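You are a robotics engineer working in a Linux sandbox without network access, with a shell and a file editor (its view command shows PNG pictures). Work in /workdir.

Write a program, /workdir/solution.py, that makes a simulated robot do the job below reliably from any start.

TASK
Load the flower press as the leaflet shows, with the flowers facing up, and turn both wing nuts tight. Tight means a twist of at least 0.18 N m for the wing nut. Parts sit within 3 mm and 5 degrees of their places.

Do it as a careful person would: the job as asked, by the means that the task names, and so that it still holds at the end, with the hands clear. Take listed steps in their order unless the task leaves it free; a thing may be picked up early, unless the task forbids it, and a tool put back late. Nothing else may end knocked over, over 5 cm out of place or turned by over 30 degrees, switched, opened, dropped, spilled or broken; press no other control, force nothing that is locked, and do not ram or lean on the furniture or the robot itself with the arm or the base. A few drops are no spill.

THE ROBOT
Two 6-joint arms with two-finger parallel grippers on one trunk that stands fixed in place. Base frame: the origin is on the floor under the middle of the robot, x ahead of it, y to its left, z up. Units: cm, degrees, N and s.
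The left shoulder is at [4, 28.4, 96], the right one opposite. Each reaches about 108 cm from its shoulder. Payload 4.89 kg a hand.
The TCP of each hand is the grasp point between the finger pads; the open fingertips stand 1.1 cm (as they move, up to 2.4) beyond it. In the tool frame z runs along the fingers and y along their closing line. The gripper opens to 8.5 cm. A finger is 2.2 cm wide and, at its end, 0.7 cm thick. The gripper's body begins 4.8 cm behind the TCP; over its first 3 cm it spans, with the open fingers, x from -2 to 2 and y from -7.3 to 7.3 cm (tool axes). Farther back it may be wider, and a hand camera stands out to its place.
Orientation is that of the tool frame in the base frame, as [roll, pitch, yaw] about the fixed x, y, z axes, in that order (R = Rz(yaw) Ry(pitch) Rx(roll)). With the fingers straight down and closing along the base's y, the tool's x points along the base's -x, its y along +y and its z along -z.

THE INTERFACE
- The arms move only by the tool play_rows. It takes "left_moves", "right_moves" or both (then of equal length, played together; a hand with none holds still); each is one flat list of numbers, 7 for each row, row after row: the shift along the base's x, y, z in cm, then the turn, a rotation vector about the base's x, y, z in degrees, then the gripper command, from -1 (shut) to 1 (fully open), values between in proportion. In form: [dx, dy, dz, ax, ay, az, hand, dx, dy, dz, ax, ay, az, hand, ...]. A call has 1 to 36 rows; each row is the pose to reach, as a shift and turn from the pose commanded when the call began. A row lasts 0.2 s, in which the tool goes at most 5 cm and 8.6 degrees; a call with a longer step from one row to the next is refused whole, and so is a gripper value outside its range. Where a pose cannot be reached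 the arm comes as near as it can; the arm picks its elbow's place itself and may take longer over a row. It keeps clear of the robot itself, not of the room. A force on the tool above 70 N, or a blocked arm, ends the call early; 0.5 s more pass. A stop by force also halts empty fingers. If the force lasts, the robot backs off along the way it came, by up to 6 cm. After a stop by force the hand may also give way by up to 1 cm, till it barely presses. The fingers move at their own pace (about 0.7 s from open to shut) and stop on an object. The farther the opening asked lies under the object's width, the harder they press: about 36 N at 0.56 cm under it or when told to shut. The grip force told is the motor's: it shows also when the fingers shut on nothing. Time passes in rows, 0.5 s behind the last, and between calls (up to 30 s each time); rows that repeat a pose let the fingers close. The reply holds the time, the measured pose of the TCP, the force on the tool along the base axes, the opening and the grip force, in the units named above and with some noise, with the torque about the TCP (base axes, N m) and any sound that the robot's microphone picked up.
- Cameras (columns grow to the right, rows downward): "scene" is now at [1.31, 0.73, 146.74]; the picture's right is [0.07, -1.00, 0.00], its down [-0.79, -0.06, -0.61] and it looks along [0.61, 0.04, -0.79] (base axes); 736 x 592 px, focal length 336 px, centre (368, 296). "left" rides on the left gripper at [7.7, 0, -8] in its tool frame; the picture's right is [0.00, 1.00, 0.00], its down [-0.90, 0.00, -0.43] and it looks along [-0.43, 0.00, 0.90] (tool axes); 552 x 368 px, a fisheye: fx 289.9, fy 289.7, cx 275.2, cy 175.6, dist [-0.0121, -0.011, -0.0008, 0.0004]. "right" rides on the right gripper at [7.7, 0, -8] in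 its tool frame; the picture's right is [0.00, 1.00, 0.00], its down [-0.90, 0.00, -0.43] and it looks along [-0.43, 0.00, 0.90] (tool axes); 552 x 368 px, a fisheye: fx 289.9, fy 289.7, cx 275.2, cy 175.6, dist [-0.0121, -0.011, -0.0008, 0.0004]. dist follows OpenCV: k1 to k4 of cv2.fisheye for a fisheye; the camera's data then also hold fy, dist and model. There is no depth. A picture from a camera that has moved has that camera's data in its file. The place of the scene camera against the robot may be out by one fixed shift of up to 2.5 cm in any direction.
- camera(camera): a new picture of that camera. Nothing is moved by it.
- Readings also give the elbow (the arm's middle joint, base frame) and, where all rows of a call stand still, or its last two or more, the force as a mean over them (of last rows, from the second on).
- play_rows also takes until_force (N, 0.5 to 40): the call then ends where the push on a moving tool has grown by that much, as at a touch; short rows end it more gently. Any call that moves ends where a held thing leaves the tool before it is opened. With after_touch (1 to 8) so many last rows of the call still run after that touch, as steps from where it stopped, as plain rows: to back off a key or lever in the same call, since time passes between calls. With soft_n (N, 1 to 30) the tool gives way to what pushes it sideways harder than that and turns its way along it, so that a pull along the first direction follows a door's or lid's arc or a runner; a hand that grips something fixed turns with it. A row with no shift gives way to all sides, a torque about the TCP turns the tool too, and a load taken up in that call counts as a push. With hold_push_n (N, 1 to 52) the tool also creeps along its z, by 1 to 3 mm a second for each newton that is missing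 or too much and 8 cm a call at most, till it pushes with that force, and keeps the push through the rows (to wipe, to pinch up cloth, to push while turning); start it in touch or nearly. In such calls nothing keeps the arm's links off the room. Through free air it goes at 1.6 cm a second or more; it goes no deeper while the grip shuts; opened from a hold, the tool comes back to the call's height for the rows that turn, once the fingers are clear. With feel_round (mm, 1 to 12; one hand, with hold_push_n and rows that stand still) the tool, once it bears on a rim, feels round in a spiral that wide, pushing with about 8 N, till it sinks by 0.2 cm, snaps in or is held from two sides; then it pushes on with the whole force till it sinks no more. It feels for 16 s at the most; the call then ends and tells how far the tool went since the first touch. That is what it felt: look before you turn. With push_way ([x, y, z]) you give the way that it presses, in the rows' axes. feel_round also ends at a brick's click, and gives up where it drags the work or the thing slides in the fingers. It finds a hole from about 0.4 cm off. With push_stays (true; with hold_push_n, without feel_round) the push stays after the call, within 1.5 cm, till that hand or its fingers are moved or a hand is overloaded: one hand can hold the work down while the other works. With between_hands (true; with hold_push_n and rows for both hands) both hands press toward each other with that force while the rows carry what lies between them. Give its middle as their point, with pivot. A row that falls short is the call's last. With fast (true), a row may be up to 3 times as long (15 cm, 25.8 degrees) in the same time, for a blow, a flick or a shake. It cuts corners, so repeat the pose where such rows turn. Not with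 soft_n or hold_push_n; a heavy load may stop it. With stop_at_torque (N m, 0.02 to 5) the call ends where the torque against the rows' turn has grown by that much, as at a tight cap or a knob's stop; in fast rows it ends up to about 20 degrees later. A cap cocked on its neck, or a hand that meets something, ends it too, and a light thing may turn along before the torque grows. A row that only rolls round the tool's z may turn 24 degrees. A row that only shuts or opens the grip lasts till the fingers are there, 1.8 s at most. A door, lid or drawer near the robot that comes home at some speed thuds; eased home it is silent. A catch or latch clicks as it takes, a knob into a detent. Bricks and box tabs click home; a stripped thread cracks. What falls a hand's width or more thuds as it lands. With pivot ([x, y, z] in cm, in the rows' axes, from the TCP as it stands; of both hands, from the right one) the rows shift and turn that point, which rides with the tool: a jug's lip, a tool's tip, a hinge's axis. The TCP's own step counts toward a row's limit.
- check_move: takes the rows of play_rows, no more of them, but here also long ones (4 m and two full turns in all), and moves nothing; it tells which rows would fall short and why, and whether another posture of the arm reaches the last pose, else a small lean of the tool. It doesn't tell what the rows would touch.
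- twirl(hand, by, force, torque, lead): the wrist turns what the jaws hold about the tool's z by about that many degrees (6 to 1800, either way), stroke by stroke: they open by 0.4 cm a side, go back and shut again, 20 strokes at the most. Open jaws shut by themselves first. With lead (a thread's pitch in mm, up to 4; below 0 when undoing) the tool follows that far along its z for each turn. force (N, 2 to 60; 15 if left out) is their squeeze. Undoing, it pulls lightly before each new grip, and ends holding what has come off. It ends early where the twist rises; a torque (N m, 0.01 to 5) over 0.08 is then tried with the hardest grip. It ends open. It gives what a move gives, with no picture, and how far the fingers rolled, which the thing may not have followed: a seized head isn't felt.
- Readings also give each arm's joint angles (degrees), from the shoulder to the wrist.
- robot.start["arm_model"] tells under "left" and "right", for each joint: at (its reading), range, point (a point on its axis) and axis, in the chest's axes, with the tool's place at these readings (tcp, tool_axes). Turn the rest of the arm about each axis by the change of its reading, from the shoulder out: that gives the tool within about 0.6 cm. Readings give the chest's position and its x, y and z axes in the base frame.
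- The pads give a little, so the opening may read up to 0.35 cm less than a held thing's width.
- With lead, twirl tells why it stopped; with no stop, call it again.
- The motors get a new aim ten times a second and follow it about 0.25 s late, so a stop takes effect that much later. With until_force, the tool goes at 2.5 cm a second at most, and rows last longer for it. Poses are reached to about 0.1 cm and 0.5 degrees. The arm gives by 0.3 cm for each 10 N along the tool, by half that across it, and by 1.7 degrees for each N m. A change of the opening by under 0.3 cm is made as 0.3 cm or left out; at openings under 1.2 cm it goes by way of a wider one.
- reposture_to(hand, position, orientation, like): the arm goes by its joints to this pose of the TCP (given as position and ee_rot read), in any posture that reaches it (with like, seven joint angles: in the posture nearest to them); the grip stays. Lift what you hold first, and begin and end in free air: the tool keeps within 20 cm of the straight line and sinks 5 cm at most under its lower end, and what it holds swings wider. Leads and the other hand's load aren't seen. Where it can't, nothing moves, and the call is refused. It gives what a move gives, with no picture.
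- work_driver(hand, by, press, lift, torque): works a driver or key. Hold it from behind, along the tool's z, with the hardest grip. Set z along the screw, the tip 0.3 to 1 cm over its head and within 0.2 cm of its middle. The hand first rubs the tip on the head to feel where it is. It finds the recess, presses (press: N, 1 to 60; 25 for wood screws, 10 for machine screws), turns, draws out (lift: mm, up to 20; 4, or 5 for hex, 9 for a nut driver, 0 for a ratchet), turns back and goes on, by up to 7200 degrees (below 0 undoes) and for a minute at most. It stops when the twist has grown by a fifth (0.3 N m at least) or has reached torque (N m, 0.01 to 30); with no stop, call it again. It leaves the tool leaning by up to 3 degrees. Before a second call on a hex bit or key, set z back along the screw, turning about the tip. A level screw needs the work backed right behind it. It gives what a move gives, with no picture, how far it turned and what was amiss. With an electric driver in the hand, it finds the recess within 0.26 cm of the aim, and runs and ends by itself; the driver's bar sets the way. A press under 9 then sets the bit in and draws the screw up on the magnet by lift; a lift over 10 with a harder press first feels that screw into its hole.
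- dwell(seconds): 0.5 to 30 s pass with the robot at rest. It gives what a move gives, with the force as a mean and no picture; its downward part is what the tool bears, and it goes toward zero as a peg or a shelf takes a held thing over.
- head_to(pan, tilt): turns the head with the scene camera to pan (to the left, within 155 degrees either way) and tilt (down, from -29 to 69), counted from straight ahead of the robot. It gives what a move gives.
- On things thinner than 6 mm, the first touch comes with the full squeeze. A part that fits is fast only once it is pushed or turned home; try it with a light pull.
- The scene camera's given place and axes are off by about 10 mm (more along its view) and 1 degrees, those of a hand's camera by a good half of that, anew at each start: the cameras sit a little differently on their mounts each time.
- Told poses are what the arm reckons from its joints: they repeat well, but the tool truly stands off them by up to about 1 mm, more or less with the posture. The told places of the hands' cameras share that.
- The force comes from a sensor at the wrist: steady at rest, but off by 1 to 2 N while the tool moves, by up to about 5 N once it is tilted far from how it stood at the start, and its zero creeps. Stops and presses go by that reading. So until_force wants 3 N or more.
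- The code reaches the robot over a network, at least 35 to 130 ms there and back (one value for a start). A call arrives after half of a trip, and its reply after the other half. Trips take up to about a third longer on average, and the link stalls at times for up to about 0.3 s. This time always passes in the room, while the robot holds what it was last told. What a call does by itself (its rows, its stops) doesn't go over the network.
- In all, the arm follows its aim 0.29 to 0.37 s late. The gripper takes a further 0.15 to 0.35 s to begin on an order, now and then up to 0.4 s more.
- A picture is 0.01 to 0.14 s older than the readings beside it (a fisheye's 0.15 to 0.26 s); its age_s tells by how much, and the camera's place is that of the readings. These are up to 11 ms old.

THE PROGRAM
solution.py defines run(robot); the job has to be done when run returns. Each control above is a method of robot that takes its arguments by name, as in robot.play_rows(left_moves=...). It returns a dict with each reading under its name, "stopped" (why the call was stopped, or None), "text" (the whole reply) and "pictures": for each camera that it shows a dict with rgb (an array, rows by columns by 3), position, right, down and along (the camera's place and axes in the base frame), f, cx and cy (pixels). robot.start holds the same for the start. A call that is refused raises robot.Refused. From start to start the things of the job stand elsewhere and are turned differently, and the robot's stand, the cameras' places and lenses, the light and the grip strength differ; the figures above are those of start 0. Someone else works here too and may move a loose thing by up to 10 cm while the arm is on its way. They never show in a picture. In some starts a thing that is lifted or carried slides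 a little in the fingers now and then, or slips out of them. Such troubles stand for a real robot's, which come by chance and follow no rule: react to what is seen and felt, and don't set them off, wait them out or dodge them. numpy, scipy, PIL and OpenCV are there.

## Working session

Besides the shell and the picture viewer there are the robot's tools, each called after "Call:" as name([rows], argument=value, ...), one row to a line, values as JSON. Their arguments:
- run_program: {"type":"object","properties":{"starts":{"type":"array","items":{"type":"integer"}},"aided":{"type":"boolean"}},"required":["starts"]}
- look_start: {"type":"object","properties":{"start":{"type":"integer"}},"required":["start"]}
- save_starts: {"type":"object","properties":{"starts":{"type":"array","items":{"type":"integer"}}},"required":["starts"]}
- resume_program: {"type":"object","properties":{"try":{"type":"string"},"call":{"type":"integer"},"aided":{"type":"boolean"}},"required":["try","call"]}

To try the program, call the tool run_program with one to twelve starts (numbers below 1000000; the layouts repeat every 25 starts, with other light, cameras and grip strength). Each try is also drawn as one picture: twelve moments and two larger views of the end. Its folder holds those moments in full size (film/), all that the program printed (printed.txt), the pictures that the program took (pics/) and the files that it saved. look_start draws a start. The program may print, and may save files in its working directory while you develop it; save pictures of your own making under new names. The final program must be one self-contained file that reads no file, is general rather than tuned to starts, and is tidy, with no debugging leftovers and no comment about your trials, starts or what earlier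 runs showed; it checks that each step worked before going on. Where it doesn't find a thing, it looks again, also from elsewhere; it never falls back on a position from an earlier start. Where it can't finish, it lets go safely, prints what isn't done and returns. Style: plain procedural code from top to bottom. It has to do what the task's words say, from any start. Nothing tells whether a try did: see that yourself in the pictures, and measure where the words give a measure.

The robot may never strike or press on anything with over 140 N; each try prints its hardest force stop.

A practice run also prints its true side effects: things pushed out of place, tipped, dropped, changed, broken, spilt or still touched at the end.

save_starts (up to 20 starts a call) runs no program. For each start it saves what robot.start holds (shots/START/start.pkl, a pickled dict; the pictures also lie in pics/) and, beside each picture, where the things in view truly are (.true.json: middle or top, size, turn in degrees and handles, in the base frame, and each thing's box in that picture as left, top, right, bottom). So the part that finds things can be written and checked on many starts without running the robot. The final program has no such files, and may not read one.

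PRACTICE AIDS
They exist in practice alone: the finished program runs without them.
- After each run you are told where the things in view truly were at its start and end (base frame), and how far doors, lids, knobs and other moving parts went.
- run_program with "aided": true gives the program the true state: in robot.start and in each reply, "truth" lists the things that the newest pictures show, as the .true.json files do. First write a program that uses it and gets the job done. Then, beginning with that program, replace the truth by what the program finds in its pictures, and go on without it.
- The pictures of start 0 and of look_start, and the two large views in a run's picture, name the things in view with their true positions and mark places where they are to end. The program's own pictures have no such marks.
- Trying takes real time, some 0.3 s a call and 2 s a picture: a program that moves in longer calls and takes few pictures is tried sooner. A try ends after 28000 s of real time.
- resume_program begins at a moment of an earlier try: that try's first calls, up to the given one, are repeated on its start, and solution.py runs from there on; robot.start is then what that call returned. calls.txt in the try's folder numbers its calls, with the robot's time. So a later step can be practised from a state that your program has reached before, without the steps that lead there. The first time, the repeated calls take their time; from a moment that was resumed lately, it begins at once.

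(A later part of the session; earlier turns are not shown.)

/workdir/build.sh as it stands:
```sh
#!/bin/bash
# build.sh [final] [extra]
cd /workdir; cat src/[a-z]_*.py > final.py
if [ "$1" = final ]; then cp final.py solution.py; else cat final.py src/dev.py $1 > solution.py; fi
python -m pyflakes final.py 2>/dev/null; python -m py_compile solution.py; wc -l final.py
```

```bash
cd /workdir && ls runs | tail -5 && cut -c1-220 runs/046_start319/log.txt | head -120
```

```text
045_start320
045_start321
045_start322
045_start336
046_start319
[293 p3] find_small [('nut', [41.0, -24.0, 75.0])]
[300 p6] nut_pose [42.57, -24.81, 75.84] y-45.48 t87.3 mid[41.91, -25.48, 75.79] roll 16 q0.55 no truth
[300 p6] start_nut -1 -> False at 676.4
[309 p10] find_small [('nut', [41.8, -24.4, 74.7])]
[316 p13] nut_pose [42.58, -24.78, 75.86] y-44.24 t85.3 mid[41.94, -25.46, 75.78] roll 14 q0.55 no truth
[324 p13] shove nut HEAP to [39.33, -22.45, 75.86] y-44.24 t85.3
[324 p13] start_nut -1 -> False at 733.1
[330 p16] find_small [('nut', [42.4, -25.6, 74.7]), ('nut', [37.4, -21.2, 74.7])]
[338 p19] nut_pose [37.19, -21.28, 74.96] y144.82 t0.0 mid[37.19, -21.28, 75.9] roll 0 q0.93 no truth
[338 p19] plan_threading (np.float64(1.6863340407587237), 'right', 202.5)
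[346 p19] take right nut w1.41 f24.2 tilt 0 q[13.0, 6.0, 0.0, 143.0, 149.0, 90.0, 25.0]
[348 p20] nut_in_hand q0.84
[348 p20] check_grip nut d[-0.08, 0.0, 0.0] [0.0, -0.0, 0.0] world [54.04, -35.77, 83.11] y-148.10 t0.4 no truth
[351 p20] upward_force 0.1 z84.51 nut [45.21, -34.2, 81.84] y-127.30 t0.3
[357 p20] upward_force -2.8 z83.97 nut [45.22, -34.21, 81.3] y48.10 t0.2
[360 p20] start_nut -1 -> True at 804.3
[362 p21] sight_wings True 48 bolt [45.27, -34.1] no truth
[362 p21] find_small [('nut', [42.4, -25.6, 74.7])]
[369 p24] nut_pose [42.8, -25.13, 75.75] y-48.71 t89.4 mid[42.1, -25.75, 75.74] roll 18 q0.92 no truth
[369 p24] plan_standing 7.1 right goal [43.98, -20.97, 75.28] y-30.00 t22.0
[375 p24] take right nut w0.97 f20.1 tilt 18 q[1.0, 9.0, 0.0, 152.0, 178.0, 89.0, -69.0]
[383 p24] start_nut 1 -> False at 850.6
[383 p24] find_small [('nut', [44.0, -21.0, 75.0])]
[391 p27] nut_pose [44.13, -20.96, 75.03] y147.48 t0.0 mid[44.13, -20.96, 75.97] roll 0 q0.95 no truth
[391 p27] plan_threading (np.float64(0.4149927223247615), 'right', 202.5)
[397 p27] take right nut w1.41 f19.8 tilt 0 q[11.0, 13.0, 0.0, 133.0, 146.0, 90.0, 21.0]
[399 p28] nut_in_hand q0.84
[399 p28] check_grip nut d[-0.08, 0.0, 0.0] [-0.0, 0.0, 0.0] world [54.07, -35.65, 83.1] y-148.20 t0.1 no truth
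[402 p28] upward_force 0.2 z84.56 nut [58.17, -43.42, 81.83] y-137.40 t0.1
[408 p28] upward_force -3.1 z84.01 nut [58.22, -43.4, 81.28] y37.60 t0.2
[411 p28] start_nut 1 -> True at 911.2
[413 p29] sight_wings True 39 bolt [58.3, -43.4] no truth
Stopped: end of test. Not done: screwing a nut on, tightening a nut, tightening a nut, tightening a nut.
[414 p29] real time 582 cpu 13
```

```bash
cd /workdir && cp -r src src_v7 && ./build.sh final && wc solution.py && python -m pyflakes solution.py; sed -n 1,520p solution.py
```

```text
2093 final.py
 2093 12772 96705 solution.py
"""Loads the flower press as its leaflet shows and turns both wing nuts tight.

Lengths are in cm, angles in degrees. A pose is a 4 x 4 matrix in the base frame.
A part's frame stands in the middle of its underside, with x along its length.
"""
from contextlib import suppress
from itertools import product
from types import SimpleNamespace

import cv2
import numpy as np
from numpy.linalg import inv, norm
from scipy.optimize import minimize
from scipy.spatial.transform import Rotation

HANDS = ("left", "right")
X, Y, Z = np.eye(3)

# The kit. The leaflet's order of layers, from the base up.
ORDER = ("pink", "plain", "blue", "plain", "yellow", "plain", "plate")
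BOARD = np.array([76.0, 34.0])
RAIL, RAIL_X = np.array([0.8, 4.4, 1.0]), 5.5
RACKS = np.array(list(product((-26.5, 26.5), (-12.5, -4.1, 4.3, 12.7), RAIL[2:])))
BASE = np.array([19.8, 8.0, 1.8])
BOLT_X, BOLT_TOP, BOLT_RADIUS, HOLE_RADIUS = 8.0, 6.3, 0.29, 0.37
BLOTTER = np.array([19.0, 5.4, 0.4])
PLATE = np.array([19.0, 5.4, 1.2])
WASHER = np.array([2.2, 2.2, 0.2])
NUT, PITCH = np.array([3.6, 1.5, 1.9]), 0.1
HUB_RADIUS, HUB_FLATS, HUB_HEIGHT = 0.75, 1.39, 0.9
WING = np.array([(0.7, 0.25), (1.6, 0.75), (1.8, 1.4), (1.45, 1.87), (1.05, 1.8), (0.6, 0.9)])
WING_THICK, WING_WIDTH = 0.28, 1.0
SIDES = (-1, 1)

# The twist to tighten to, in N m: well above the 0.18 asked, and below what would turn the whole press.
TIGHT = 0.35

# Each layer's log red/green and green/blue, and how far its print stands out from them.
LOOKS = {"plain": (0.03, 0.02, 0.0), "pink": (0.28, -0.11, 0.85), "blue": (-0.15, -0.14, 0.6),
         "yellow": (0.09, 0.61, 0.7), "plate": (0.34, 0.30, 0.15)}

# The hand, in the tool frame.
CAMERA = np.array([7.7, 0.0, -8.0])
HAND_BALLS = np.array([(0, 4.6, -6.3, 2.4), (0, -4.6, -6.3, 2.4), (0, 0, -9.5, 4.0), (0, 0, -15, 4.5),
                       (0, 0, -24, 6.5), (7.9, 0, -9.0, 2.6), (5.0, 0, -11.0, 2.0)])
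FULL_OPEN = 8.5
GIVE = 0.03  # cm for each newton along the tool

# What the program knows as it goes.
W = SimpleNamespace()


class Trouble(Exception):
    """A step did not work out."""


# ---------------------------------------------------------------- geometry

def shift(vector):
    pose = np.eye(4)
    pose[:3, 3] = vector
    return pose


def twist(vector):
    """The turn given by a rotation vector."""
    pose = np.eye(4)
    pose[:3, :3] = cv2.Rodrigues(np.radians(np.asarray(vector, float)))[0]
    return pose


def nudge(six):
    return shift(six[:3]) @ twist(six[3:6])


def turn_of(pose):
    return Rotation.from_matrix(pose[:3, :3]).as_rotvec(degrees=True)


def place(pose):
    return pose[:3, 3]


def axes(pose):
    return shift(-place(pose)) @ pose


def carried(pose, points):
    return np.asarray(points, float) @ pose[:3, :3].T + place(pose)


def yaw_of(pose):
    return np.degrees(np.arctan2(pose[1, 0], pose[0, 0]))


def tilt_of(pose):
    """The angle between a pose's z axis and the vertical."""
    return np.degrees(np.arccos(min(1.0, abs(pose[2, 2]))))


def level(position, yaw=0.0):
    return shift(position) @ twist(Z * yaw)


def down(yaw, tilt=0.0, lean=0.0):
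    """Fingers down, camera looking toward yaw; tilt points them forward, lean to the side."""
    return twist(Z * yaw) @ twist(-Y * tilt) @ twist(X * lean) @ twist(Y * 180)


def sind(angle):
    return np.sin(np.radians(angle))


def cosd(angle):
    return np.cos(np.radians(angle))


def ring(count):
    angles = np.arange(count) * 360 / count
    return np.stack([cosd(angles), sind(angles), 0 * angles], -1)


def about(point, angle):
    """The turn about the vertical through a point."""
    return level(point, angle) @ shift(-np.asarray(point))


def cheapest(options):
    return min(options, key=lambda option: option[0])


def size_of(kind):
    return {"plate": PLATE, "washer": WASHER, "nut": NUT}.get(kind, BLOTTER)


def nut_pieces():
    """The corners of the nut's eight-sided hub and of its two wings."""
    hub = np.vstack([HUB_RADIUS * ring(8), HUB_RADIUS * ring(8) + Z * HUB_HEIGHT])
    return [hub] + [np.array([(side * x, y * WING_THICK / 2, z) for x, z in WING for y in SIDES]) for side in SIDES]


def shape_of(kind):
    """Points that span a part."""
    if kind == "nut":
        return np.vstack(nut_pieces())
    return np.array(list(product(np.linspace(-0.5, 0.5, 9), (-0.5, 0, 0.5), (0, 1)))) * size_of(kind)


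def box(pose, size):
    """A box standing on a pose, as its middle pose and half sizes."""
    return pose @ shift(Z * size[2] / 2), np.asarray(size, float) / 2


def gaps(points, boxes):
    """Each point's distance to the nearest box."""
    local = [np.abs((points - place(pose)) @ pose[:3, :3]) - half for pose, half in boxes]
    return norm(np.maximum(local, 0), axis=-1).min(0)


def screened(eye, sights, boxes):
    """Whether each sight line, from the eye to eye + sight, runs through a box."""
    hit = np.zeros(sights.shape[:-1], bool)
    for pose, half in boxes:
        start, step = (eye - place(pose)) @ pose[:3, :3], sights @ pose[:3, :3] + 1e-9
        one, other = (-half - start) / step, (half - start) / step
        enter, leave = np.minimum(one, other).max(-1), np.maximum(one, other).min(-1)
        hit |= (enter < leave) & (enter < 1) & (leave > 0)
    return hit


# ---------------------------------------------------------------- the arms

def learn_arm(hand):
    model = W.robot.start["arm_model"][hand]
    points, across = np.array(model["point"]), np.array(model["axis"][1])
    to_tool, tool_z = np.array(model["tcp"]) - points[5], np.array(model["tool_axes"])[:, 2]
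    return SimpleNamespace(
        side=1 if hand == "left" else -1,
        root=np.array(W.robot.start["chest position"]) + points[0],
        upper=norm(np.cross(points[3] - points[1], across)),
        fore=norm(np.cross(points[4] - points[3], across)),
        aside=abs((points[5] - points[0]) @ across),
        link=norm(np.cross(to_tool, tool_z)), hand=to_tool @ tool_z,
        limits=np.array(model["range"])[[0, 1, 3, 4, 5, 6]])


def other(hand):
    return HANDS[1 - HANDS.index(hand)]


def posture(hand, pose):
    """The six joint angles for a pose and the place of the forearm's end, or None."""
    arm, along = W.arm[hand], pose[:3, 2]
    wrist = place(pose) - arm.hand * along - arm.root
    radius = norm(wrist[:2])
    if radius < arm.aside + 1:
        return None
    swing = np.arctan2(wrist[1], wrist[0]) + arm.side * np.arcsin(arm.aside / radius)
    out = np.array([np.cos(swing), np.sin(swing), 0])
    across = np.array([-out[1], out[0], 0])
    link = ((along @ out) * Z - along[2] * out) / (np.hypot(along @ out, along[2]) + 1e-9)
    end = wrist - arm.link * link
    far, high = end @ out, end[2]
    bend = (far ** 2 + high ** 2 - arm.upper ** 2 - arm.fore ** 2) / (2 * arm.upper * arm.fore)
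    if abs(bend) > 1:
        return None
    elbow = np.arccos(bend)
    shoulder = np.arctan2(far, high) - np.arctan2(arm.fore * np.sin(elbow), arm.upper + arm.fore * bend)
    angles = [-arm.side * swing, shoulder, elbow, shoulder + elbow + np.arctan2(link[2], link @ out),
              np.arccos(-arm.side * across @ along),
              np.arctan2(-arm.side * link @ pose[:3, 1], -link @ pose[:3, 0])]
    return np.degrees(angles), arm.root + end


def tip(width):
    """How far the fingertips stand beyond the TCP at an opening."""
    return 1.1 + 0.935 * (np.sqrt(5.715 ** 2 - (width / 2 - 0.49) ** 2) - 4.30)


def fingers(width):
    """Points on the fingers and their links at an opening, in the tool frame."""
    profile = ((1.1, 0.0, 0.0), (1.1, 0.7, 0.0), (1.1, 1.1, 1.2), (1.1, 1.4, 2.6), (1.9, 3.0, 4.6))
    return np.array([(along * half, side * (width / 2 + out), tip(width) - back)
                     for (half, out, back), along, side in product(profile, (-1, 0, 1), SIDES)])


def load(hand):
    """Points on what a hand holds, in the tool frame."""
    if W.held is None or hand != W.worker:
        return np.zeros((0, 3))
    return carried(W.held.grip, shape_of(W.held.kind))


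def strain(hand, pose, margin=1.0):
    """Zero for an easy pose, more near the arm's limits, infinite where it can't or mustn't go."""
    found = posture(hand, pose)
    if found is None:
        return np.inf
    angles, forearm_end = found
    limits = W.arm[hand].limits
    spare = np.minimum(angles - limits[:, 0], limits[:, 1] - angles)
    balls = np.vstack([carried(pose, HAND_BALLS[:, :3]), forearm_end])
    room = (gaps(balls, W.obstacles) - np.append(HAND_BALLS[:, 3], 7.0)).min()
    apart = norm((balls - W.arm[other(hand)].root)[:, :2], axis=1).min()
    elbow_in = sind(angles[0]) * sind(min(angles[1], 0))
    leeway = min(spare.min() - 2, (spare[2] - 5) / 2, (angles[1] + 36) / 4, (0.35 - elbow_in) / 0.04, (apart - 35) / 3)
    if leeway < margin or room < 0.2 + 0.3 * max(margin, 0):
        return np.inf
    return (max(0, 28 - spare[2]) / 10 + max(0, 12 - spare[5]) / 10 + max(0, abs(angles[0]) - 55) / 15
            + max(0, 2.5 - room) + max(0, 50 - apart) / 6)


def strain_at(hand, pose, rise=7.0):
    """The strain of working at a pose and of coming down to it."""
    return strain(hand, pose) + strain(hand, shift(Z * rise) @ pose)


def wrist_cost(hand, pose):
    """Prefers the middle of the wrist's range."""
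    found = posture(hand, pose)
    return np.inf if found is None else abs(found[0][5]) / 300


def swing_and_yaw(pose):
    axis = np.cross(-Z, pose[:3, 2])
    swing = axis / (norm(axis) + 1e-12) * np.degrees(np.arctan2(norm(axis), -pose[2, 2]))
    return swing, yaw_of(twist(-swing) @ pose @ twist(Y * 180))


def line(start, goal, step=4.0, long_way=False):
    """The rows of a straight move, turning the short or the long way round."""
    (swing0, yaw0), (swing1, yaw1) = swing_and_yaw(start), swing_and_yaw(goal)
    spin = (yaw1 - yaw0 + 180) % 360 - 180
    spin -= np.copysign(360, spin) * long_way
    path = place(goal) - place(start)
    count = int(max(norm(path) / step, (abs(spin) + norm(swing1 - swing0)) / 8)) + 1
    return [shift(place(start) + f * path) @ twist(swing0 + f * (swing1 - swing0)) @ down(yaw0 + f * spin)
            for f in np.arange(1, count + 1) / count]


def passable(hand, rows, parts, margin):
    """Whether the arm can follow the rows from where it is and keep the given points of the hand clear."""
    points = np.array([carried(row, parts) for row in rows])
    points = np.vstack([points, (points[1:] + points[:-1]) / 2]).reshape(-1, 3)
    rows = [row for row in rows if not np.allclose(row, W.aim[hand])]
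    if gaps(points, W.obstacles).min() < 1.0 or any(np.isinf(strain(hand, row, margin)) for row in rows):
        return False
    wrists = [posture(hand, row)[0][5] for row in rows]
    return np.abs(np.diff(wrists)).max(initial=0) < 90


def crossing(hand, start, goal, parts, margin):
    """Rows that go up, across and down to a pose, or None; a long way leads over all that may stand on the board."""
    far = norm((place(goal) - place(start))[:2]) > 14
    for height in W.top + np.roll([0, 6, 10, 13, 17, 22, 30, 38], -2 * far):
        one, two = (shift(Z * max(0, height - end[2, 3])) @ end for end in (start, goal))
        for long_way in (False, True):
            across = line(one, two, long_way=long_way)
            if passable(hand, [one] + across, parts, margin):
                return line(start, one) + across + line(two, goal)
    return None


def yaw_ahead(hand, target):
    return np.degrees(np.arctan2(*(target - W.arm[hand].root)[1::-1]))


def route(hand, goal, width):
    """Rows to a pose, straight across or else by way of easy poses nearer to the shoulder."""
    start = W.aim[hand]
    parts = np.vstack([fingers(width), fingers(W.width[hand]), load(hand)])
    hubs = [level(W.arm[hand].root, yaw_ahead(hand, place(end))) @ shift((50, 0, 6)) @ down(0) for end in (start, goal)]
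    for margin, stops in product((0, -4), ([], hubs[:1], hubs[1:], hubs)):
        poses = [start, *stops, goal]
        legs = [crossing(hand, one, two, parts, margin) for one, two in zip(poses, poses[1:])]
        if all(legs):
            return sum(legs, [])
    raise Trouble(f"the {hand} arm has no way there")


def measured(hand):
    pose = shift(W.reply[hand + "_position"])
    pose[:3, :3] = Rotation.from_euler("xyz", W.reply[hand + "_ee_rot"], degrees=True).as_matrix()
    return pose


def opening(hand):
    return W.reply[hand + "_gripper_width"]


def play(hand, rows, width=None, rest=2, **options):
    """Leads the hand through the rows. True where a touch, twist or feeling that was asked for ended it."""
    if width is not None:
        W.width[hand] = width
    grip = np.clip(2 * W.width[hand] / FULL_OPEN - 1, -1, 1)
    rows = rows + rows[-1:] * rest
    while rows:
        start, numbers, count = W.aim[hand], [], 0
        for row in rows[:36]:
            spin = turn_of(row @ inv(start))
            if norm(spin) > 160:
                break
            numbers += [*(place(row) - place(start)), *spin, grip]
            count += 1
        try:
            W.reply = W.robot.play_rows(**{hand + "_moves": [float(n) for n in numbers]}, **options)
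        except W.robot.Refused as refusal:
            raise Trouble(f"a move was refused: {refusal}") from None
        W.aim[hand], rows = rows[count - 1], rows[count:]
        if "hold_push_n" in options:
            creep = Z * (measured(hand)[2, 3] - GIVE * options["hold_push_n"] - W.aim[hand][2, 3])
            W.aim[hand], *rows = [shift(creep) @ row for row in [W.aim[hand]] + rows]
        stopped, short = W.reply["stopped"], "out of reach" in W.reply["text"]
        if stopped or short:
            W.aim[hand] = measured(hand)
            if stopped and ("asked" in stopped or "feel_round" in options):
                return True
            raise Trouble(stopped or f"the {hand} arm fell short")
    return False


def move(hand, goal, width=None, step=4.0, **options):
    return play(hand, line(W.aim[hand], goal, step), width, **options)


def lift(hand, height, **options):
    return move(hand, shift(Z * height) @ W.aim[hand], **options)


def set_opening(hand, width):
    """Opens or shuts the fingers; a thing that jolts between them may cut the first go short."""
    try:
        play(hand, [W.aim[hand]], width, rest=3)
    except Trouble as trouble:
        if "left the tool" not in str(trouble):
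            raise
        play(hand, [W.aim[hand]], rest=3)


def settle(hand, goal):
    """Moves to a pose in free air and takes out what the arm is off by."""
    move(hand, goal)
    for _ in range(3):
        now = measured(hand)
        miss, spin = place(goal) - place(now), turn_of(goal @ inv(now))
        if np.abs(miss).max() < 0.06 and abs(spin[2]) < 0.25 and norm(spin) < 0.8:
            break
        gain = 1.0 if norm(miss) > 0.2 else 0.7
        W.aim[hand] = shift(place(goal) - gain * miss) @ twist(-gain * spin) @ axes(goal)
        move(hand, goal)


def park(hand):
    home = shift(W.arm[hand].root + (38, 22 * W.arm[hand].side, 20)) @ down(40 * W.arm[hand].side)
    if norm(place(W.aim[hand]) - place(home)) > 1:
        play(hand, route(hand, home, W.width[hand]))


def travel(hand, goal, width=None):
    """Takes the hand to a pose in free air, with the other arm out of the way."""
    park(other(hand))
    W.worker = hand
    if norm(place(measured(hand)) - place(W.aim[hand])) > 0.25:
        W.aim[hand] = measured(hand)
    play(hand, route(hand, goal, W.width[hand] if width is None else width), width)


def loose(*kinds):
    return [thing for thing in W.loose if thing.kind in kinds]


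def forget(thing):
    W.loose = [one for one in W.loose if one is not thing]
    survey_obstacles()


def stack_height():
    return BASE[2] + sum(size_of(kind)[2] for kind in W.stack)


def bolt(side, height):
    """The point on a bolt's axis at a height above the board."""
    return carried(W.base, (side * BOLT_X, 0, height))


def things_on_board(but=None):
    """Boxes for the press, the racks' rails, the washers' pegs and the loose parts."""
    boxes = [box(W.base, BASE), box(W.base, (*BLOTTER[:2], stack_height()))]
    boxes += [box(shift(bolt(side, 0)), (0.6, 0.6, BOLT_TOP)) for side in SIDES]
    boxes += [box(shift(bolt(side, BOLT_TOP - 1)), (NUT[0], NUT[0], NUT[2] + 1)) for side in W.nuts]
    boxes += [box(rack @ shift((side * RAIL_X, 0, -RAIL[2])), RAIL) for rack in W.racks for side in SIDES]
    boxes += [box(shift(peg), (1.2, 1.2, 1.2)) for peg in W.pegs]
    return boxes + [box(thing.pose, size_of(thing.kind)) for thing in W.loose if thing is not but]


def survey_obstacles():
    """What the arms keep clear of: the table, the leaflet and basket behind the board, and what is on it."""
    slope = W.board @ shift((0, 19.3, -1)) @ twist(-X * 28.5)
    W.obstacles = [box(W.board @ shift(-Z * 20), (300, 300, 20)), box(slope @ shift(Y * 20), (110, 40, 32)),
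                   box(W.board @ shift(Y * 49), (110, 40, 38))] + things_on_board()


# ---------------------------------------------------------------- pictures

def project(view, points):
    local = (np.asarray(points, float) - place(view.pose)) @ view.pose[:3, :3]
    radius = np.hypot(local[..., 0], local[..., 1]) + 1e-12
    angle = np.arctan2(radius, local[..., 2])
    bent = angle * np.polyval(view.lens, angle * angle)
    return view.centre + view.focal * local[..., :2] * (bent / radius)[..., None]


def sight_lines(view, pixels):
    flat = (pixels - view.centre) / view.focal
    angle = bent = norm(flat, axis=-1, keepdims=True) + 1e-12
    for _ in range(6):
        angle = bent / np.polyval(view.lens, angle * angle)
    return np.concatenate([flat * np.sin(angle) / bent, np.cos(angle)], -1) @ view.pose[:3, :3].T


def pick_pixels(image, pixels):
    spots = pixels.astype(np.float32).reshape(-1, pixels.shape[-2], 2)
    values = cv2.remap(image, spots[..., 0], spots[..., 1], cv2.INTER_LINEAR, borderValue=(np.nan,) * 3)
    return values.reshape(*pixels.shape[:-1], *image.shape[2:])


def sample(view, points):
    return pick_pixels(view.tint, project(view, points))


def top_view(view, centre, radius, pitch):
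    """The picture laid out on a level square around a point, and the points of that square."""
    steps = np.arange(-int(radius / pitch), int(radius / pitch) + 1) * pitch
    points = centre + steps[None, :, None] * X + steps[:, None, None] * Y
    return sample(view, points), points


def hand_boxes(tool, width):
    """What hides the view: palm, fingers and their links."""
    boxes = [(tool @ shift(-Z * 9.4), np.array([3.0, 7.0, 3.0])), (tool @ shift(-Z * 6.0), np.array([2.0, 7.0, 1.3]))]
    for side in (-1, 1):
        boxes += [(tool @ shift((0, side * (width / 2 + 0.65), tip(width) - 2.2)), np.array([1.25, 0.75, 2.3])),
                  (tool @ shift((0, side * (width / 2 + 1.6), tip(width) - 5.4)), np.array([1.9, 1.7, 2.3])),
                  (tool @ shift((0, side * (width / 4 + 3.0), tip(width) - 7.0)), np.array([1.9, 2.8, 1.7]))]
    return boxes


def make_view(picture, hand):
    """A hand's picture as log brightness, red/green and green/blue, blank where the hand hides it."""
    told = shift(carried(measured(hand), CAMERA))
    frame = np.array([picture["right"], picture["down"], picture["along"]]).T
    told[:3, :3] = Rotation.from_matrix(frame).as_matrix()
    red, green, blue = np.log(picture["rgb"].astype(np.float32) + 6).transpose(2, 0, 1)
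    view = SimpleNamespace(
        hand=hand, told=told, pose=told @ nudge(W.mount[hand]), tool=measured(hand), covers=[],
        focal=np.array([picture["f"], picture["fy"]]), centre=np.array([picture["cx"], picture["cy"]]),
        lens=[*picture["dist"][::-1], 1.0], tint=np.dstack([(red + green + blue) / 3, red - green, green - blue]))
    pixels = np.dstack(np.meshgrid(np.arange(red.shape[1]), np.arange(red.shape[0])))[::2, ::2]
    hidden = screened(place(view.pose), 30 * sight_lines(view, pixels), hand_boxes(view.tool, opening(hand)))
    view.tint[cv2.resize(hidden.astype(np.uint8), red.shape[::-1]) > 0] = np.nan
    return view


def look(hand):
    return make_view(W.robot.camera(camera=hand)["pictures"][hand], hand)


def vantage(hand, target, height, yaws, ahead=12.0, tilts=(0, -12, 12, -24, 24, 34)):
    """The easiest pose that has the camera that high over a target, which lies that far ahead of the fingers' line."""
    best = np.inf, None
    for tilt, lean, (rank, yaw) in product(tilts, (0, -12, 12), enumerate(yaws)):
        cost = abs(tilt - tilts[0]) / 8 + abs(lean) / 6 + rank / 20
        if cost >= best[0]:
            continue
        pose = down(yaw, tilt, lean)
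        sight = carried(pose, (-sind(ahead), 0, cosd(ahead)))
        pose = shift(target + sight * height / sight[2] - carried(pose, CAMERA)) @ pose
        parts = carried(pose, np.vstack([fingers(0.0), fingers(FULL_OPEN), load(hand)]))
        if gaps(parts, W.obstacles).min() > 1.2:
            best = cheapest([best, (cost + strain(hand, pose), pose)])
python3.13: No module named pyflakes
```

```bash
cd /workdir && sed -n 521,1050p final.py
```

```text
    return best


def yaws_from(hand):
    """All headings, the nearest to the hand's present one first."""
    return swing_and_yaw(W.aim[hand])[1] + np.array([0, 30, -30, 60, -60, 90, -90, 120, -120, 150, -150, 180])


def look_at(hand, target, height, yaws=None, width=None, **how):
    """Takes a picture of a target from about that high, or from higher where the hand has no room."""
    for rise in (0, 3, 7):
        cost, pose = vantage(hand, target, height + rise, yaws_from(hand) if yaws is None else yaws, **how)
        if np.isfinite(cost):
            travel(hand, pose, width)
            return look(hand)
    raise Trouble(f"the {hand} camera can't get there")


def look_round(hand, target, yaw, turns):
    """Close pictures of a small thing from several sides."""
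    views = []
    for turn in turns:
        with suppress(Trouble):
            views.append(look_at(hand, target, 14, yaw + turn + np.array([0, 25, -25, 50, -50]), FULL_OPEN, ahead=27))
    if len(views) < 2:
        raise Trouble(f"the {hand} camera can't get round it")
    return views


def nearer_hand(target):
    return min(HANDS, key=lambda hand: vantage(hand, target, 22, yaws_from(hand))[0] + 0.5 * (hand != W.worker))


# ---------------------------------------------------------------- outlines

def box_outline(size, eye):
    """Points on a box's silhouette from an eye in its frame, with their outward and running directions."""
    rows = []
    for axis, sign in product((0, 1), (-1, 1)):
        outward, running = sign * np.eye(3)[axis], np.eye(3)[1 - axis]
        height = 0.0 if eye @ outward > size[axis] / 2 else size[2]
        half = size[1 - axis] / 2 - 0.2
        for along in np.linspace(-half, half, 36):
            rows.append([outward * size[axis] / 2 + running * along + Z * height, outward, running])
    return np.array(rows)


def circle_outline(centre, radius, count, sign=1):
    return np.stack([centre + radius * ring(count), sign * ring(count), np.cross(Z, ring(count))], 1)


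def base_outline(eye):
    """The base's silhouette and those of its bare bolts."""
    rows = list(box_outline(BASE, eye))
    for foot in (X * side * BOLT_X for side in SIDES if side not in W.nuts):
        away = (foot - eye) * (1, 1, 0) / norm((foot - eye)[:2])
        for side, height in product(SIDES, np.linspace(max(stack_height() + 0.5, 4.3), BOLT_TOP - 0.2, 6)):
            outward = side * np.cross(Z, away)
            rows.append([foot + BOLT_RADIUS * outward + Z * height, outward, Z])
        end = circle_outline(foot + Z * (BOLT_TOP - 0.08), BOLT_RADIUS, 20)
        rows += list(end[end[:, 1] @ away > 0.5])
    return np.array(rows)


def top_outline(eye):
    """The upper edges of the top layer."""
    rows = box_outline(BLOTTER * (1, 1, 0), eye)
    rows[:, 0, 2] = stack_height()
    return rows


def press_outline(eye):
    return np.vstack([base_outline(eye)] + [top_outline(eye)] * bool(W.stack))


def card_outline(kind):
    size = size_of(kind)
    holes = [circle_outline(X * x + Z * size[2], HOLE_RADIUS, 18, -1) for x in (-BOLT_X, BOLT_X)]
    return lambda eye: np.vstack([box_outline(size, eye), *holes])


def washer_outline(eye):
    rim = circle_outline(Z * WASHER[2], WASHER[0] / 2, 48)
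    rim[:, 0, 2] *= rim[:, 1] @ eye < WASHER[0] / 2
    return rim


def crossings(view, pose, outline, reach):
    """Where the picture's edges cross an outline, and how strong they are."""
    model = outline(carried(inv(pose), place(view.pose)))
    points = carried(pose, model[:, 0])
    pixels = project(view, points)
    running = project(view, carried(pose, model[:, 0] + 0.01 * model[:, 2])) - pixels
    outward = project(view, carried(pose, model[:, 0] + 0.01 * model[:, 1])) - pixels
    running /= norm(running, axis=1, keepdims=True)
    normals = running[:, ::-1] * (1, -1)
    normals *= np.sign((normals * outward).sum(1, keepdims=True))
    span = max(2.0, reach * view.focal[0] / norm(place(pose) - place(view.pose)))
    offsets = np.arange(-int(2 * span) - 3, int(2 * span) + 4) / 2
    across = pixels[:, None] + offsets[:, None] * normals[:, None]
    profile = np.mean([pick_pixels(view.tint, across + k * running[:, None]) for k in (-1, 0, 1)], 0)
    steps = norm((profile[:, 4:] - profile[:, :-4]) * (1.0, 1.5, 1.2), axis=-1)
    offsets = offsets[2:-2]
    seen = ~np.isnan(steps).any(1) & ~screened(place(view.pose), points - place(view.pose), view.covers)
    steps = steps[seen]
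    peak = (steps * np.exp(-0.5 * (offsets / span) ** 2))[:, 1:-1].argmax(1) + 1
    before, size, after = (steps[np.arange(len(steps)), peak + k] for k in (-1, 0, 1))
    found = offsets[peak] + 0.5 * np.clip((after - before) / (2 * np.maximum(2 * size - before - after, 1e-4)), -2, 2)
    return SimpleNamespace(points=model[seen, 0], endwise=np.abs(model[seen, 1, 0]) > 0.7, normals=normals[seen],
                           pixels=pixels[seen] + found[:, None] * normals[seen], sizes=size)


def misses(view, pose, edges):
    return ((project(view, carried(pose, edges.points)) - edges.pixels) * edges.normals).sum(1)


def descend(residuals, free, freedom, sizes, scale):
    """Robust least squares, with each unknown held to about its freedom."""
    weights = np.clip(sizes / 0.15, 0, 1)
    for _ in range(4):
        miss = residuals(free)
        slopes = np.array([residuals(free + 1e-3 * unit) - miss for unit in np.eye(len(free))]).T / 1e-3
        trust = weights / (1 + (miss / scale) ** 2)
        free = free - np.linalg.solve(slopes.T @ (trust[:, None] * slopes) + np.diag(freedom ** -2.0),
                                      slopes.T @ (trust * miss) + free / freedom ** 2)
    return free


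def fit(views, pose, outline, freedom, reaches=(0.6, 0.35, 0.2, 0.12), needed=40, apart=False):
    """The pose, near the given one, whose outline lies on the pictures' edges, and the share of it that does.

    With apart, the share is that of the ends or of the sides, whichever is the lower.
    """
    def residuals(trial):
        return trial[6] + np.concatenate([misses(view, pose @ nudge(trial), edge) for view, edge in zip(views, edges)])

    free = np.zeros(7)
    for reach in reaches:
        edges = [crossings(view, pose @ nudge(free), outline, reach) for view in views]
        sizes = np.concatenate([edge.sizes for edge in edges])
        if len(sizes) < needed:
            return pose, 0.0
        free = descend(residuals, free, np.append(freedom, 0.3), sizes, max(0.5, 4 * reach))
    met = (np.abs(residuals(free)) < 1.0 + 0.3 * apart) & (sizes > 0.05)
    endwise = np.concatenate([edge.endwise for edge in edges]) & apart
    return pose @ nudge(free), min(met[group].mean() for group in (endwise, ~endwise) if group.sum() >= 8)


def best_fit(views, guesses, outline, freedom, **how):
    """The best of the fits from several first guesses."""
    best = guesses[0], -1.0
    for guess in guesses:
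        best = max(best, fit(views, guess, outline, freedom, **how), key=lambda found: found[1])
        if best[1] > 0.9:
            break
    return best


def find_oblongs(view, centre, radius, size, least=2.6):
    """Poses of level oblongs of a size whose tops lie at the centre's height, best first."""
    pitch = 0.25
    image, points = top_view(view, centre, radius + size[0] / 2 + 1, pitch)
    middle = (len(image) - 1) / 2
    half_length, half_width = (int(round(side / 2 / pitch)) for side in size[:2])
    near = norm(points - centre, axis=-1) < radius
    found = []
    for yaw in range(0, 180, 3):
        spin = cv2.getRotationMatrix2D((middle, middle), yaw, 1)
        turned = cv2.warpAffine(image, spin, image.shape[:2], borderValue=(np.nan,) * 3)
        sides = []
        for axis, half, window in ((0, half_width, (2 * half_length - 3, 1)), (1, half_length, (1, 2 * half_width - 3))):
            step = np.roll(turned, 2, axis) - np.roll(turned, -2, axis)
            known = cv2.blur(np.isfinite(step[..., 0]).astype(np.float32), window)[..., None]
            step = cv2.blur(np.nan_to_num(step).clip(-0.8, 0.8), window) / np.maximum(known, 0.6)
            sides += [np.roll(step, -half, axis), -np.roll(step, half, axis)]
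        heading = sum(sides) * np.float32((0.3, 1.5, 1.5))
        heading /= np.sqrt(np.einsum("ijk,ijk->ij", heading, heading))[..., None] + 1e-6
        votes = [np.tanh(np.einsum("ijk,ijk->ij", side, heading) / 0.2) for side in sides]
        score = (sum(votes) - np.abs(votes[0] - votes[1])) * near
        for row, column in np.argwhere((score > least) & (score == cv2.dilate(score, np.ones((9, 9), np.uint8)))):
            position = carried(level(centre, yaw), points[row, column] - centre) - Z * size[2]
            found.append((score[row, column], level(position, yaw)))
    best = []
    for _, pose in sorted(found, key=lambda option: -option[0]):
        if all(norm(place(pose) - place(kept)) > 3.0 for kept in best):
            best.append(pose)
    return best


def kind_of(view, pose, size):
    """The kind of layer whose colour and print an oblong has, or None."""
    outline = box_outline(size * (1, 1, 0), Z)
    rim = sample(view, carried(pose, outline[:, 0] - 0.35 * outline[:, 1] + Z * size[2]))
    middle = sample(view, carried(pose, list(product(np.linspace(-6, 6, 25), (-0.8, 0, 0.8), size[2:]))))
    rim, middle = (values[np.isfinite(values).all(1), 1:] for values in (rim, middle))
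    if len(rim) < 40 or len(middle) < 12:
        return None
    colour = np.median(rim, 0)
    looks = np.append(colour, np.percentile(norm(middle - colour, axis=1), 70))
    unlike, kind = cheapest((norm((looks - usual) * (1.0, 0.6, 0.2)), kind) for kind, usual in LOOKS.items())
    return kind if unlike < 0.25 else None


def blank(view, pose, size):
    """Whether a layer shows no print: its middle looks like its margins."""
    face = sample(view, carried(pose, list(product(np.linspace(-5, 5, 21), (-2.4, 2.4, -0.8, 0, 0.8), size[2:]))))
    face = face.reshape(21, 5, 3)
    contrast = norm(face[:, 2:] - face[:, :2].mean(1, keepdims=True), axis=-1)
    return np.isfinite(contrast).sum() > 30 and np.nanpercentile(contrast, 70) < 0.33


# ---------------------------------------------------------------- washers and nuts in pictures

def wood_in(view):
    """Samples of the board in a picture."""
    spots = np.array(list(product(np.linspace(-0.45, 0.45, 40), np.linspace(-0.45, 0.45, 20), [0]))) * (*BOARD, 0)
    values = sample(view, carried(W.board, spots))
    return values[np.isfinite(values[:, 0])] if np.isfinite(values).any() else values


def wood_tint(view):
    return np.median(wood_in(view)[:, 2])


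def goldness(view, tint):
    """1 for the nuts' brass, -1 for anything else, about 0 where nothing is seen or glare hides the colour."""
    to_green = np.array([1, -1 / 3, 1 / 3])
    glare = tint @ to_green > max(np.log(224), np.percentile(wood_in(view) @ to_green, 90) + 0.1)
    return np.nan_to_num(np.clip((tint[..., 2] - wood_tint(view) - 0.3) / 0.15, 1.1 * glare - 1, 1))


def brass_round(views, centre):
    """The points of space round a place that no view shows to be anything but brass."""
    steps = np.arange(-4.5, 4.6, 0.15)
    points = centre + np.array(list(product(steps, steps, [0])))[:, None] + np.linspace(-0.8, 0.8, 7)[:, None] * Z
    gold = np.array([goldness(view, sample(view, points)) for view in views])
    return points[(gold.min(0) >= 0) & (gold.sum(0) > 1.05)]


def nut_spots(view, centre, radius):
    """The middles of clearly brass patches that are about as large as a nut."""
    pitch = 0.15
    image, points = top_view(view, centre, radius, pitch)
    gold = cv2.morphologyEx((goldness(view, image) > 0).astype(np.uint8), cv2.MORPH_CLOSE, np.ones((4, 4)))
    count, labels, stats, _ = cv2.connectedComponentsWithStats(gold)
    patches = [labels == label for label in range(1, count)
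               if 1.3 < stats[label, 4] * pitch ** 2 < 11 and stats[label, 2:4].max() * pitch < 7.5]
    return [points[patch].mean(0) for patch in patches if np.nanpercentile(image[patch, 2], 80) > wood_tint(view) + 0.65]


def washer_spots(view, centre, radius):
    """The middles of grey discs as large as a washer."""
    pitch = 0.15
    image, points = top_view(view, centre, radius, pitch)
    image = cv2.blur(np.nan_to_num(image - (0, 0, wood_tint(view))).astype(np.float32), (2, 2))
    inside, outside = (np.array([np.roll(image, np.rint(way[:2] * reach / pitch).astype(int), (0, 1))
                                 for way in ring(12)]) for reach in (0.8, 1.45))
    steps = (inside - outside) * np.float32((0.4, 1.5, 1.5))
    heading = steps.sum(0)
    heading /= norm(heading, axis=-1, keepdims=True) + 1e-6
    score = np.tanh((steps * heading).sum(-1) / 0.15).mean(0) * (inside[..., 2].mean(0) < -0.12)
    spots = []
    for row, column in np.argwhere((score > 0.85) & (score == cv2.dilate(score, np.ones((15, 15), np.uint8)))):
        pose, share = fit([view], level(points[row, column]), washer_outline, (1, 1, 0.6, 15, 15, 0.01),
                          (0.3, 0.2, 0.12), needed=30)
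        spots += [place(pose)] * bool(score[row, column] + share > 1.73)
    return spots


def meeting_point(views, points, near):
    """Where the sight lines from the views to their points meet; near settles what they leave open."""
    matrix, vector = 0.01 * np.eye(3), 0.01 * near
    for view, point in zip(views, points):
        along = (point - place(view.pose)) / norm(point - place(view.pose))
        across = np.eye(3) - np.outer(along, along)
        matrix, vector = matrix + across, vector + across @ point
    return np.linalg.solve(matrix, vector)


def pinpoint(views, spots_in, near):
    """The place of the small thing that is nearest to a point, if two views or more show it, or None."""
    sightings = [(view, min(spots, key=lambda spot: norm(spot - near)))
                 for view in views for spots in [spots_in(view, near, 6)] if spots]
    return meeting_point(*zip(*sightings), near) if len(sightings) > 1 else None


def nut_windows(views, centre, zoom=3):
    """Enlarged cuts of the views round a point, as goldness."""
    windows = []
    for view in views:
        half = 2.9 * view.focal[0] / norm(centre - place(view.pose))
        corner, steps = project(view, centre) - half, np.arange(0, 2 * half, 1 / zoom)
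        gold = goldness(view, pick_pixels(view.tint, corner + np.dstack(np.meshgrid(steps, steps))))
        windows.append((view, corner, zoom, gold.astype(np.float32), np.maximum(gold, 0).sum() + 1))
    return windows


def nut_overlap(windows, pose, pieces=nut_pieces()):
    """How well a nut at a pose covers the brass in the windows and nothing else; 1 at best."""
    shares = []
    for view, corner, zoom, gold, area in windows:
        mask = np.zeros(gold.shape, np.uint8)
        for piece in pieces:
            pixels = (project(view, carried(pose, piece)) - corner) * zoom * 16
            cv2.fillConvexPoly(mask, cv2.convexHull(pixels.astype(np.int32)), 1, shift=4)
        shares.append(cv2.mean(gold, mask)[0] * cv2.countNonZero(mask) / area)
    return np.mean(shares)


def refine_nut(windows, pose, freedom):
    """The pose near the given one, within about the freedom, that matches the windows best, and how well."""
    def moved(free):
        six = np.zeros(6)
        six[used] = free * freedom[used]
        return shift(six[:3]) @ shift(middle) @ twist(six[3:]) @ shift(-middle) @ pose

    freedom, middle = np.array(freedom, float), carried(pose, Z * HUB_RADIUS)
    used = np.flatnonzero(freedom)
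    simplex = 0.6 * np.vstack([np.zeros(len(used)), np.eye(len(used))])
    best = minimize(lambda free: 0.003 * free @ free - nut_overlap(windows, moved(free)), simplex[0], method="Nelder-Mead",
                    options={"initial_simplex": simplex, "xatol": 0.03, "fatol": 0.002, "maxfev": 300})
    return moved(best.x), nut_overlap(windows, moved(best.x))


def nut_pose(views, centre):
    """The pose of the nut at a point, standing or lying, and how well it matches the views."""
    windows = nut_windows(views, centre)
    attitudes = [twist(Z * yaw) for yaw in range(0, 180, 15)]
    attitudes += [twist(Z * yaw) @ twist(X * pitch) @ twist(Z * roll)
                  for yaw in range(0, 360, 15) for pitch, roll in ((90, -19), (90, 0), (90, 19), (120, 0))]
    guesses = sorted((shift(centre) @ attitude @ shift(-Z * 0.8) for attitude in attitudes),
                     key=lambda pose: -nut_overlap(windows, pose))
    guesses = guesses[:3] + [next(pose for pose in guesses if (tilt_of(pose) < 45) == upright) for upright in (True, False)]
    pose, _ = max((refine_nut(windows, pose, (0.25, 0.25, 0.25, 12, 12, 15)) for pose in guesses), key=lambda found: found[1])
    if pose[2, 2] > cosd(15):
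        return refine_nut(windows, level(place(pose), yaw_of(pose)), (0.15, 0.15, 0.15, 0, 0, 8))
    pose = pose @ twist(Z * 180 * (pose[2, 1] < 0))
    return refine_nut(windows, pose, (0.15, 0.15, 0.15, 8, 8, 8))


# ---------------------------------------------------------------- finding the kit

def cards_in(view, centre, radius):
    """The layers that a picture shows around a point, with their tops at about that point's height."""
    cards = []
    for pose in find_oblongs(view, centre, radius, BLOTTER):
        kind = kind_of(view, pose, BLOTTER)
        if kind:
            guesses = [pose @ shift(X * along) for along in (0, 0.9, -0.9)]
            pose, share = best_fit([view], guesses, card_outline(kind), (2, 2, 0.8, 2, 2, 5), needed=100)
            if share > 0.88 and kind_of(view, pose, size_of(kind)) == kind:
                sight = place(pose) - place(view.pose)
                cards.append(SimpleNamespace(kind=kind, pose=pose, lost=False, overturned=False,
                                             merit=-sight[2] / norm(sight) ** 2))
    return cards


def fit_base(view, pose, height_freedom=0.1):
    """Fits the outline of the press, as far as the layers on it and a held part leave it in sight."""
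    held = [] if W.held is None else [box(view.tool @ W.held.grip @ shift(-Z * 0.2), size_of(W.held.kind) + 0.4)]
    freedom = (2, 2, height_freedom, 0.02, 0.02, 5)
    for outline, reaches, margin in ((press_outline, (0.6, 0.35), -0.2), (base_outline, (0.2, 0.12), 0.4)):
        view.covers = held + [box(pose, (*BLOTTER[:2] + margin, stack_height() - 0.05))] * bool(W.stack)
        pose, share = fit([view], pose, outline, freedom, reaches, needed=24, apart=True)
    view.covers = held
    if W.stack:
        share = min(share, 0.15 + fit([view], pose, top_outline, freedom, (0.25, 0.12), needed=24)[1])
    view.covers = []
    return level(place(pose), yaw_of(pose)), share


def base_near(view, pose, height_freedom=0.1):
    """The best fit of the press from first guesses round a pose."""
    best = pose, -1.0
    for aside in tries_round(0.45)[1:6]:
        if best[1] < 0.9:
            best = max(best, fit_base(view, pose @ shift(aside), height_freedom), key=lambda found: found[1])
    return best


def base_in(view, centre, radius):
    """The pose of the press's base, if a picture shows it, or the layer on top of it, around a point."""
    best = None, 0.72
    for size in [BASE] + [np.append(BLOTTER[:2], stack_height())] * bool(W.stack):
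        for guess in find_oblongs(view, centre * (1, 1, 0) + Z * (W.top + size[2]), radius, size, least=2.2):
            if best[1] < 0.9 and all(norm(place(guess) - place(rack)) > 8 for rack in W.racks):
                pose, share = base_near(view, guess, 0.3 if W.stack else 0.8)
                if share > best[1] and (W.stack or kind_of(view, pose, BASE) == "plate"):
                    best = pose, share
    return best[0]


def note_base(pose):
    """Takes over a measured pose, keeping the base's way round."""
    W.base = level((*place(pose)[:2], W.top), yaw_of(pose) + 180 * (pose[:3, 0] @ W.base[:3, 0] < 0))
    W.astray = False
    survey_obstacles()


def search_base(hand):
    """Looks for the press from higher and higher up."""
    for height in (26, 30, 34, 40):
        with suppress(Trouble):
            view = look_at(hand, place(W.base), height, yaws_from(hand) + 70, None if W.held else FULL_OPEN)
            pose = base_in(view, place(W.base), height - 8)
            if pose is not None:
                return note_base(pose)
    raise Trouble("the press is not in sight")


def note_cards(view):
    """Adds the layers that a picture shows to what is known; of two sightings of one, the closer counts."""
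    for card in cards_in(view, place(view.pose) * (1, 1, 0) + Z * (W.top + RAIL[2] + BLOTTER[2]), 48):
        same = [known for known in W.loose if norm(place(known.pose) - place(card.pose)) < 6]
        if all(card.merit > known.merit for known in same):
            W.loose = [known for known in W.loose if all(known is not one for one in same)] + [card]


def facing(pose):
    """The same oblong's pose with its y axis pointing away from the robot."""
    return pose if pose[:2, 1] @ place(pose)[:2] > 0 else pose @ twist(Z * 180)


def racked(board):
    """The layers seen that lie where the board has room for a rack, each with that rack's pose."""
    pairs = [(card, board @ shift(rack)) for card, rack in product(W.loose, RACKS)]
    return [(card, rack) for card, rack in pairs
            if norm((place(card.pose) - place(rack))[:2]) < 3.7 and abs(card.pose[:3, 0] @ rack[:3, 1]) < sind(8)]


def find_board():
    """The board's pose that has as many as can be of the layers seen on its racks."""
    def residuals(trial):
        offs = [inv(board @ nudge(trial) @ inv(board) @ rack) @ card.pose for card, rack in pairs]
        return np.ravel([(off[0, 3], off[1, 3], 20 * off[0, 0] * off[1, 0]) for off in offs])

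    guesses = [level((*place(card.pose)[:2], W.top + RAIL[2]), yaw_of(facing(card.pose))) @ shift(-rack)
               for card, rack in product(W.loose, RACKS)]
    board = max(guesses, key=lambda guess: len(racked(guess)))
    for scale in (3.0, 1.0, 0.4):
        pairs = racked(board)
        merits = np.repeat([card.merit for card, _ in pairs], 3)
        board = board @ nudge(descend(residuals, np.zeros(6), np.array([9, 9, 1e-6, 1e-6, 1e-6, 9]), merits, scale))
    return board


def all_layers_among(cards):
    return all(sum(card.kind == kind for card in cards) >= ORDER.count(kind) for kind in ORDER)


def find_cards():
    """Looks from high up, from more and more places, till all layers are seen on their racks."""
    scene = W.robot.start["pictures"]["scene"]
    eye, along = np.array(scene["position"]), np.array(scene["along"])
    centre = eye + along * (W.top - eye[2]) / min(along[2], -0.5)
    views = [look(hand) for hand in HANDS]
    for W.top in W.top + np.array([0, -4, 4, -8, 8, 0]):
        for view in views:
            note_cards(view)
        if W.loose:
            break
    for count, (side, ahead) in enumerate([(20, 0), (0, 12), (0, -12), (32, -10), (32, 10), (10, 20)]):
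        for hand in HANDS:
            yaw = yaw_of(find_board()) if W.loose else -90 - 30 * count
            target = carried(level(centre, yaw), (-side * W.arm[hand].side, ahead, 0))
            with suppress(Trouble):
                note_cards(look_at(hand, target, 40, yaw + 90 + np.array([0, 30, -30]), FULL_OPEN))
        if W.loose and all_layers_among([card for card, _ in racked(find_board())]):
            return


def lay_out_board():
    """Keeps the sightings that fit the kit best, those on racks first, and finds the press between the racks."""
    if not W.loose:
        raise Trouble("no layer is in sight")
    W.board = find_board()
    pairs = racked(W.board)
    for card in W.loose:
        card.lost = all(card is not one for one, _ in pairs)
    for card, rack in pairs:
        card.pose = rack
    cards = [card for card in sorted(W.loose, key=lambda card: card.lost - card.merit)
             if all(np.abs(carried(inv(W.board), place(card.pose))[:2]) < BOARD / 2 + 5)]
    if not all_layers_among(cards):
        raise Trouble("not all layers are in sight")
    W.loose = [card for kind in LOOKS for card in [one for one in cards if one.kind == kind][:ORDER.count(kind)]]
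    W.racks, W.base = [rack for _, rack in pairs], W.board
    search_base(nearer_hand(place(W.board)))


def adjust(hand, seen):
    """Fits the camera's seat on its hand and the layers' poses together to the edges seen."""
    def residuals(trial):
        for view, _, _ in seen:
            view.pose = view.told @ nudge(trial[1:7])
        poses = {index: W.loose[index].pose @ nudge(trial[7 + 6 * rank:]) for rank, index in enumerate(used)}
        return trial[0] + np.concatenate([misses(view, poses[index], edges) for view, index, edges in seen])

    used = sorted({index for _, index, _ in seen})
    freedom = np.array([0.3, 0.5, 0.5, 0.5, 0.6, 0.6, 0.6] + [2, 2, 2, 0.1, 0.1, 3] * len(used))
    free = np.concatenate([[0], W.mount[hand], np.zeros(6 * len(used))])
    for scale in (8.0, 2.0, 0.7):
        free = descend(residuals, free, freedom, np.concatenate([edges.sizes for _, _, edges in seen]), scale)
    W.mount[hand] = free[1:7]
    for rank, index in enumerate(used):
        W.loose[index].pose, W.loose[index].merit = W.loose[index].pose @ nudge(free[7 + 6 * rank:]), 0.5
    return [W.loose[index] for index in used]


def cards_seen(hand, views, centre):
    """The edges of the known layers around a point in each of the views."""
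    seen = []
    for view in views:
        view.pose = view.told @ nudge(W.mount[hand])
        found = cards_in(view, centre + Z * BLOTTER[2], 14)
        for index, card in enumerate(W.loose):
            if norm(place(card.pose) - centre) < 12:
                same = [one.pose for one in found if norm(place(one.pose) - place(card.pose)) < 3.5]
                guess = shift(place(same[0])) @ axes(card.pose) if same else card.pose
                pose, share = fit([view], guess, card_outline(card.kind), (2, 2, 1, 2, 2, 3), needed=90)
                if share > 0.9:
                    seen.append((view, index, crossings(view, pose, card_outline(card.kind), 0.12)))
    return seen


def calibrate(hand):
    """Finds how a camera sits on its hand from views of some layers in many poses; gives the board's height."""
    def discomfort(card):
        return (abs(norm((place(card.pose) - W.arm[hand].root)[:2]) - 55)
                + 1.5 * abs(carried(inv(W.board), place(card.pose))[1] + 3) + 30 * (card.kind == "plate"))
```

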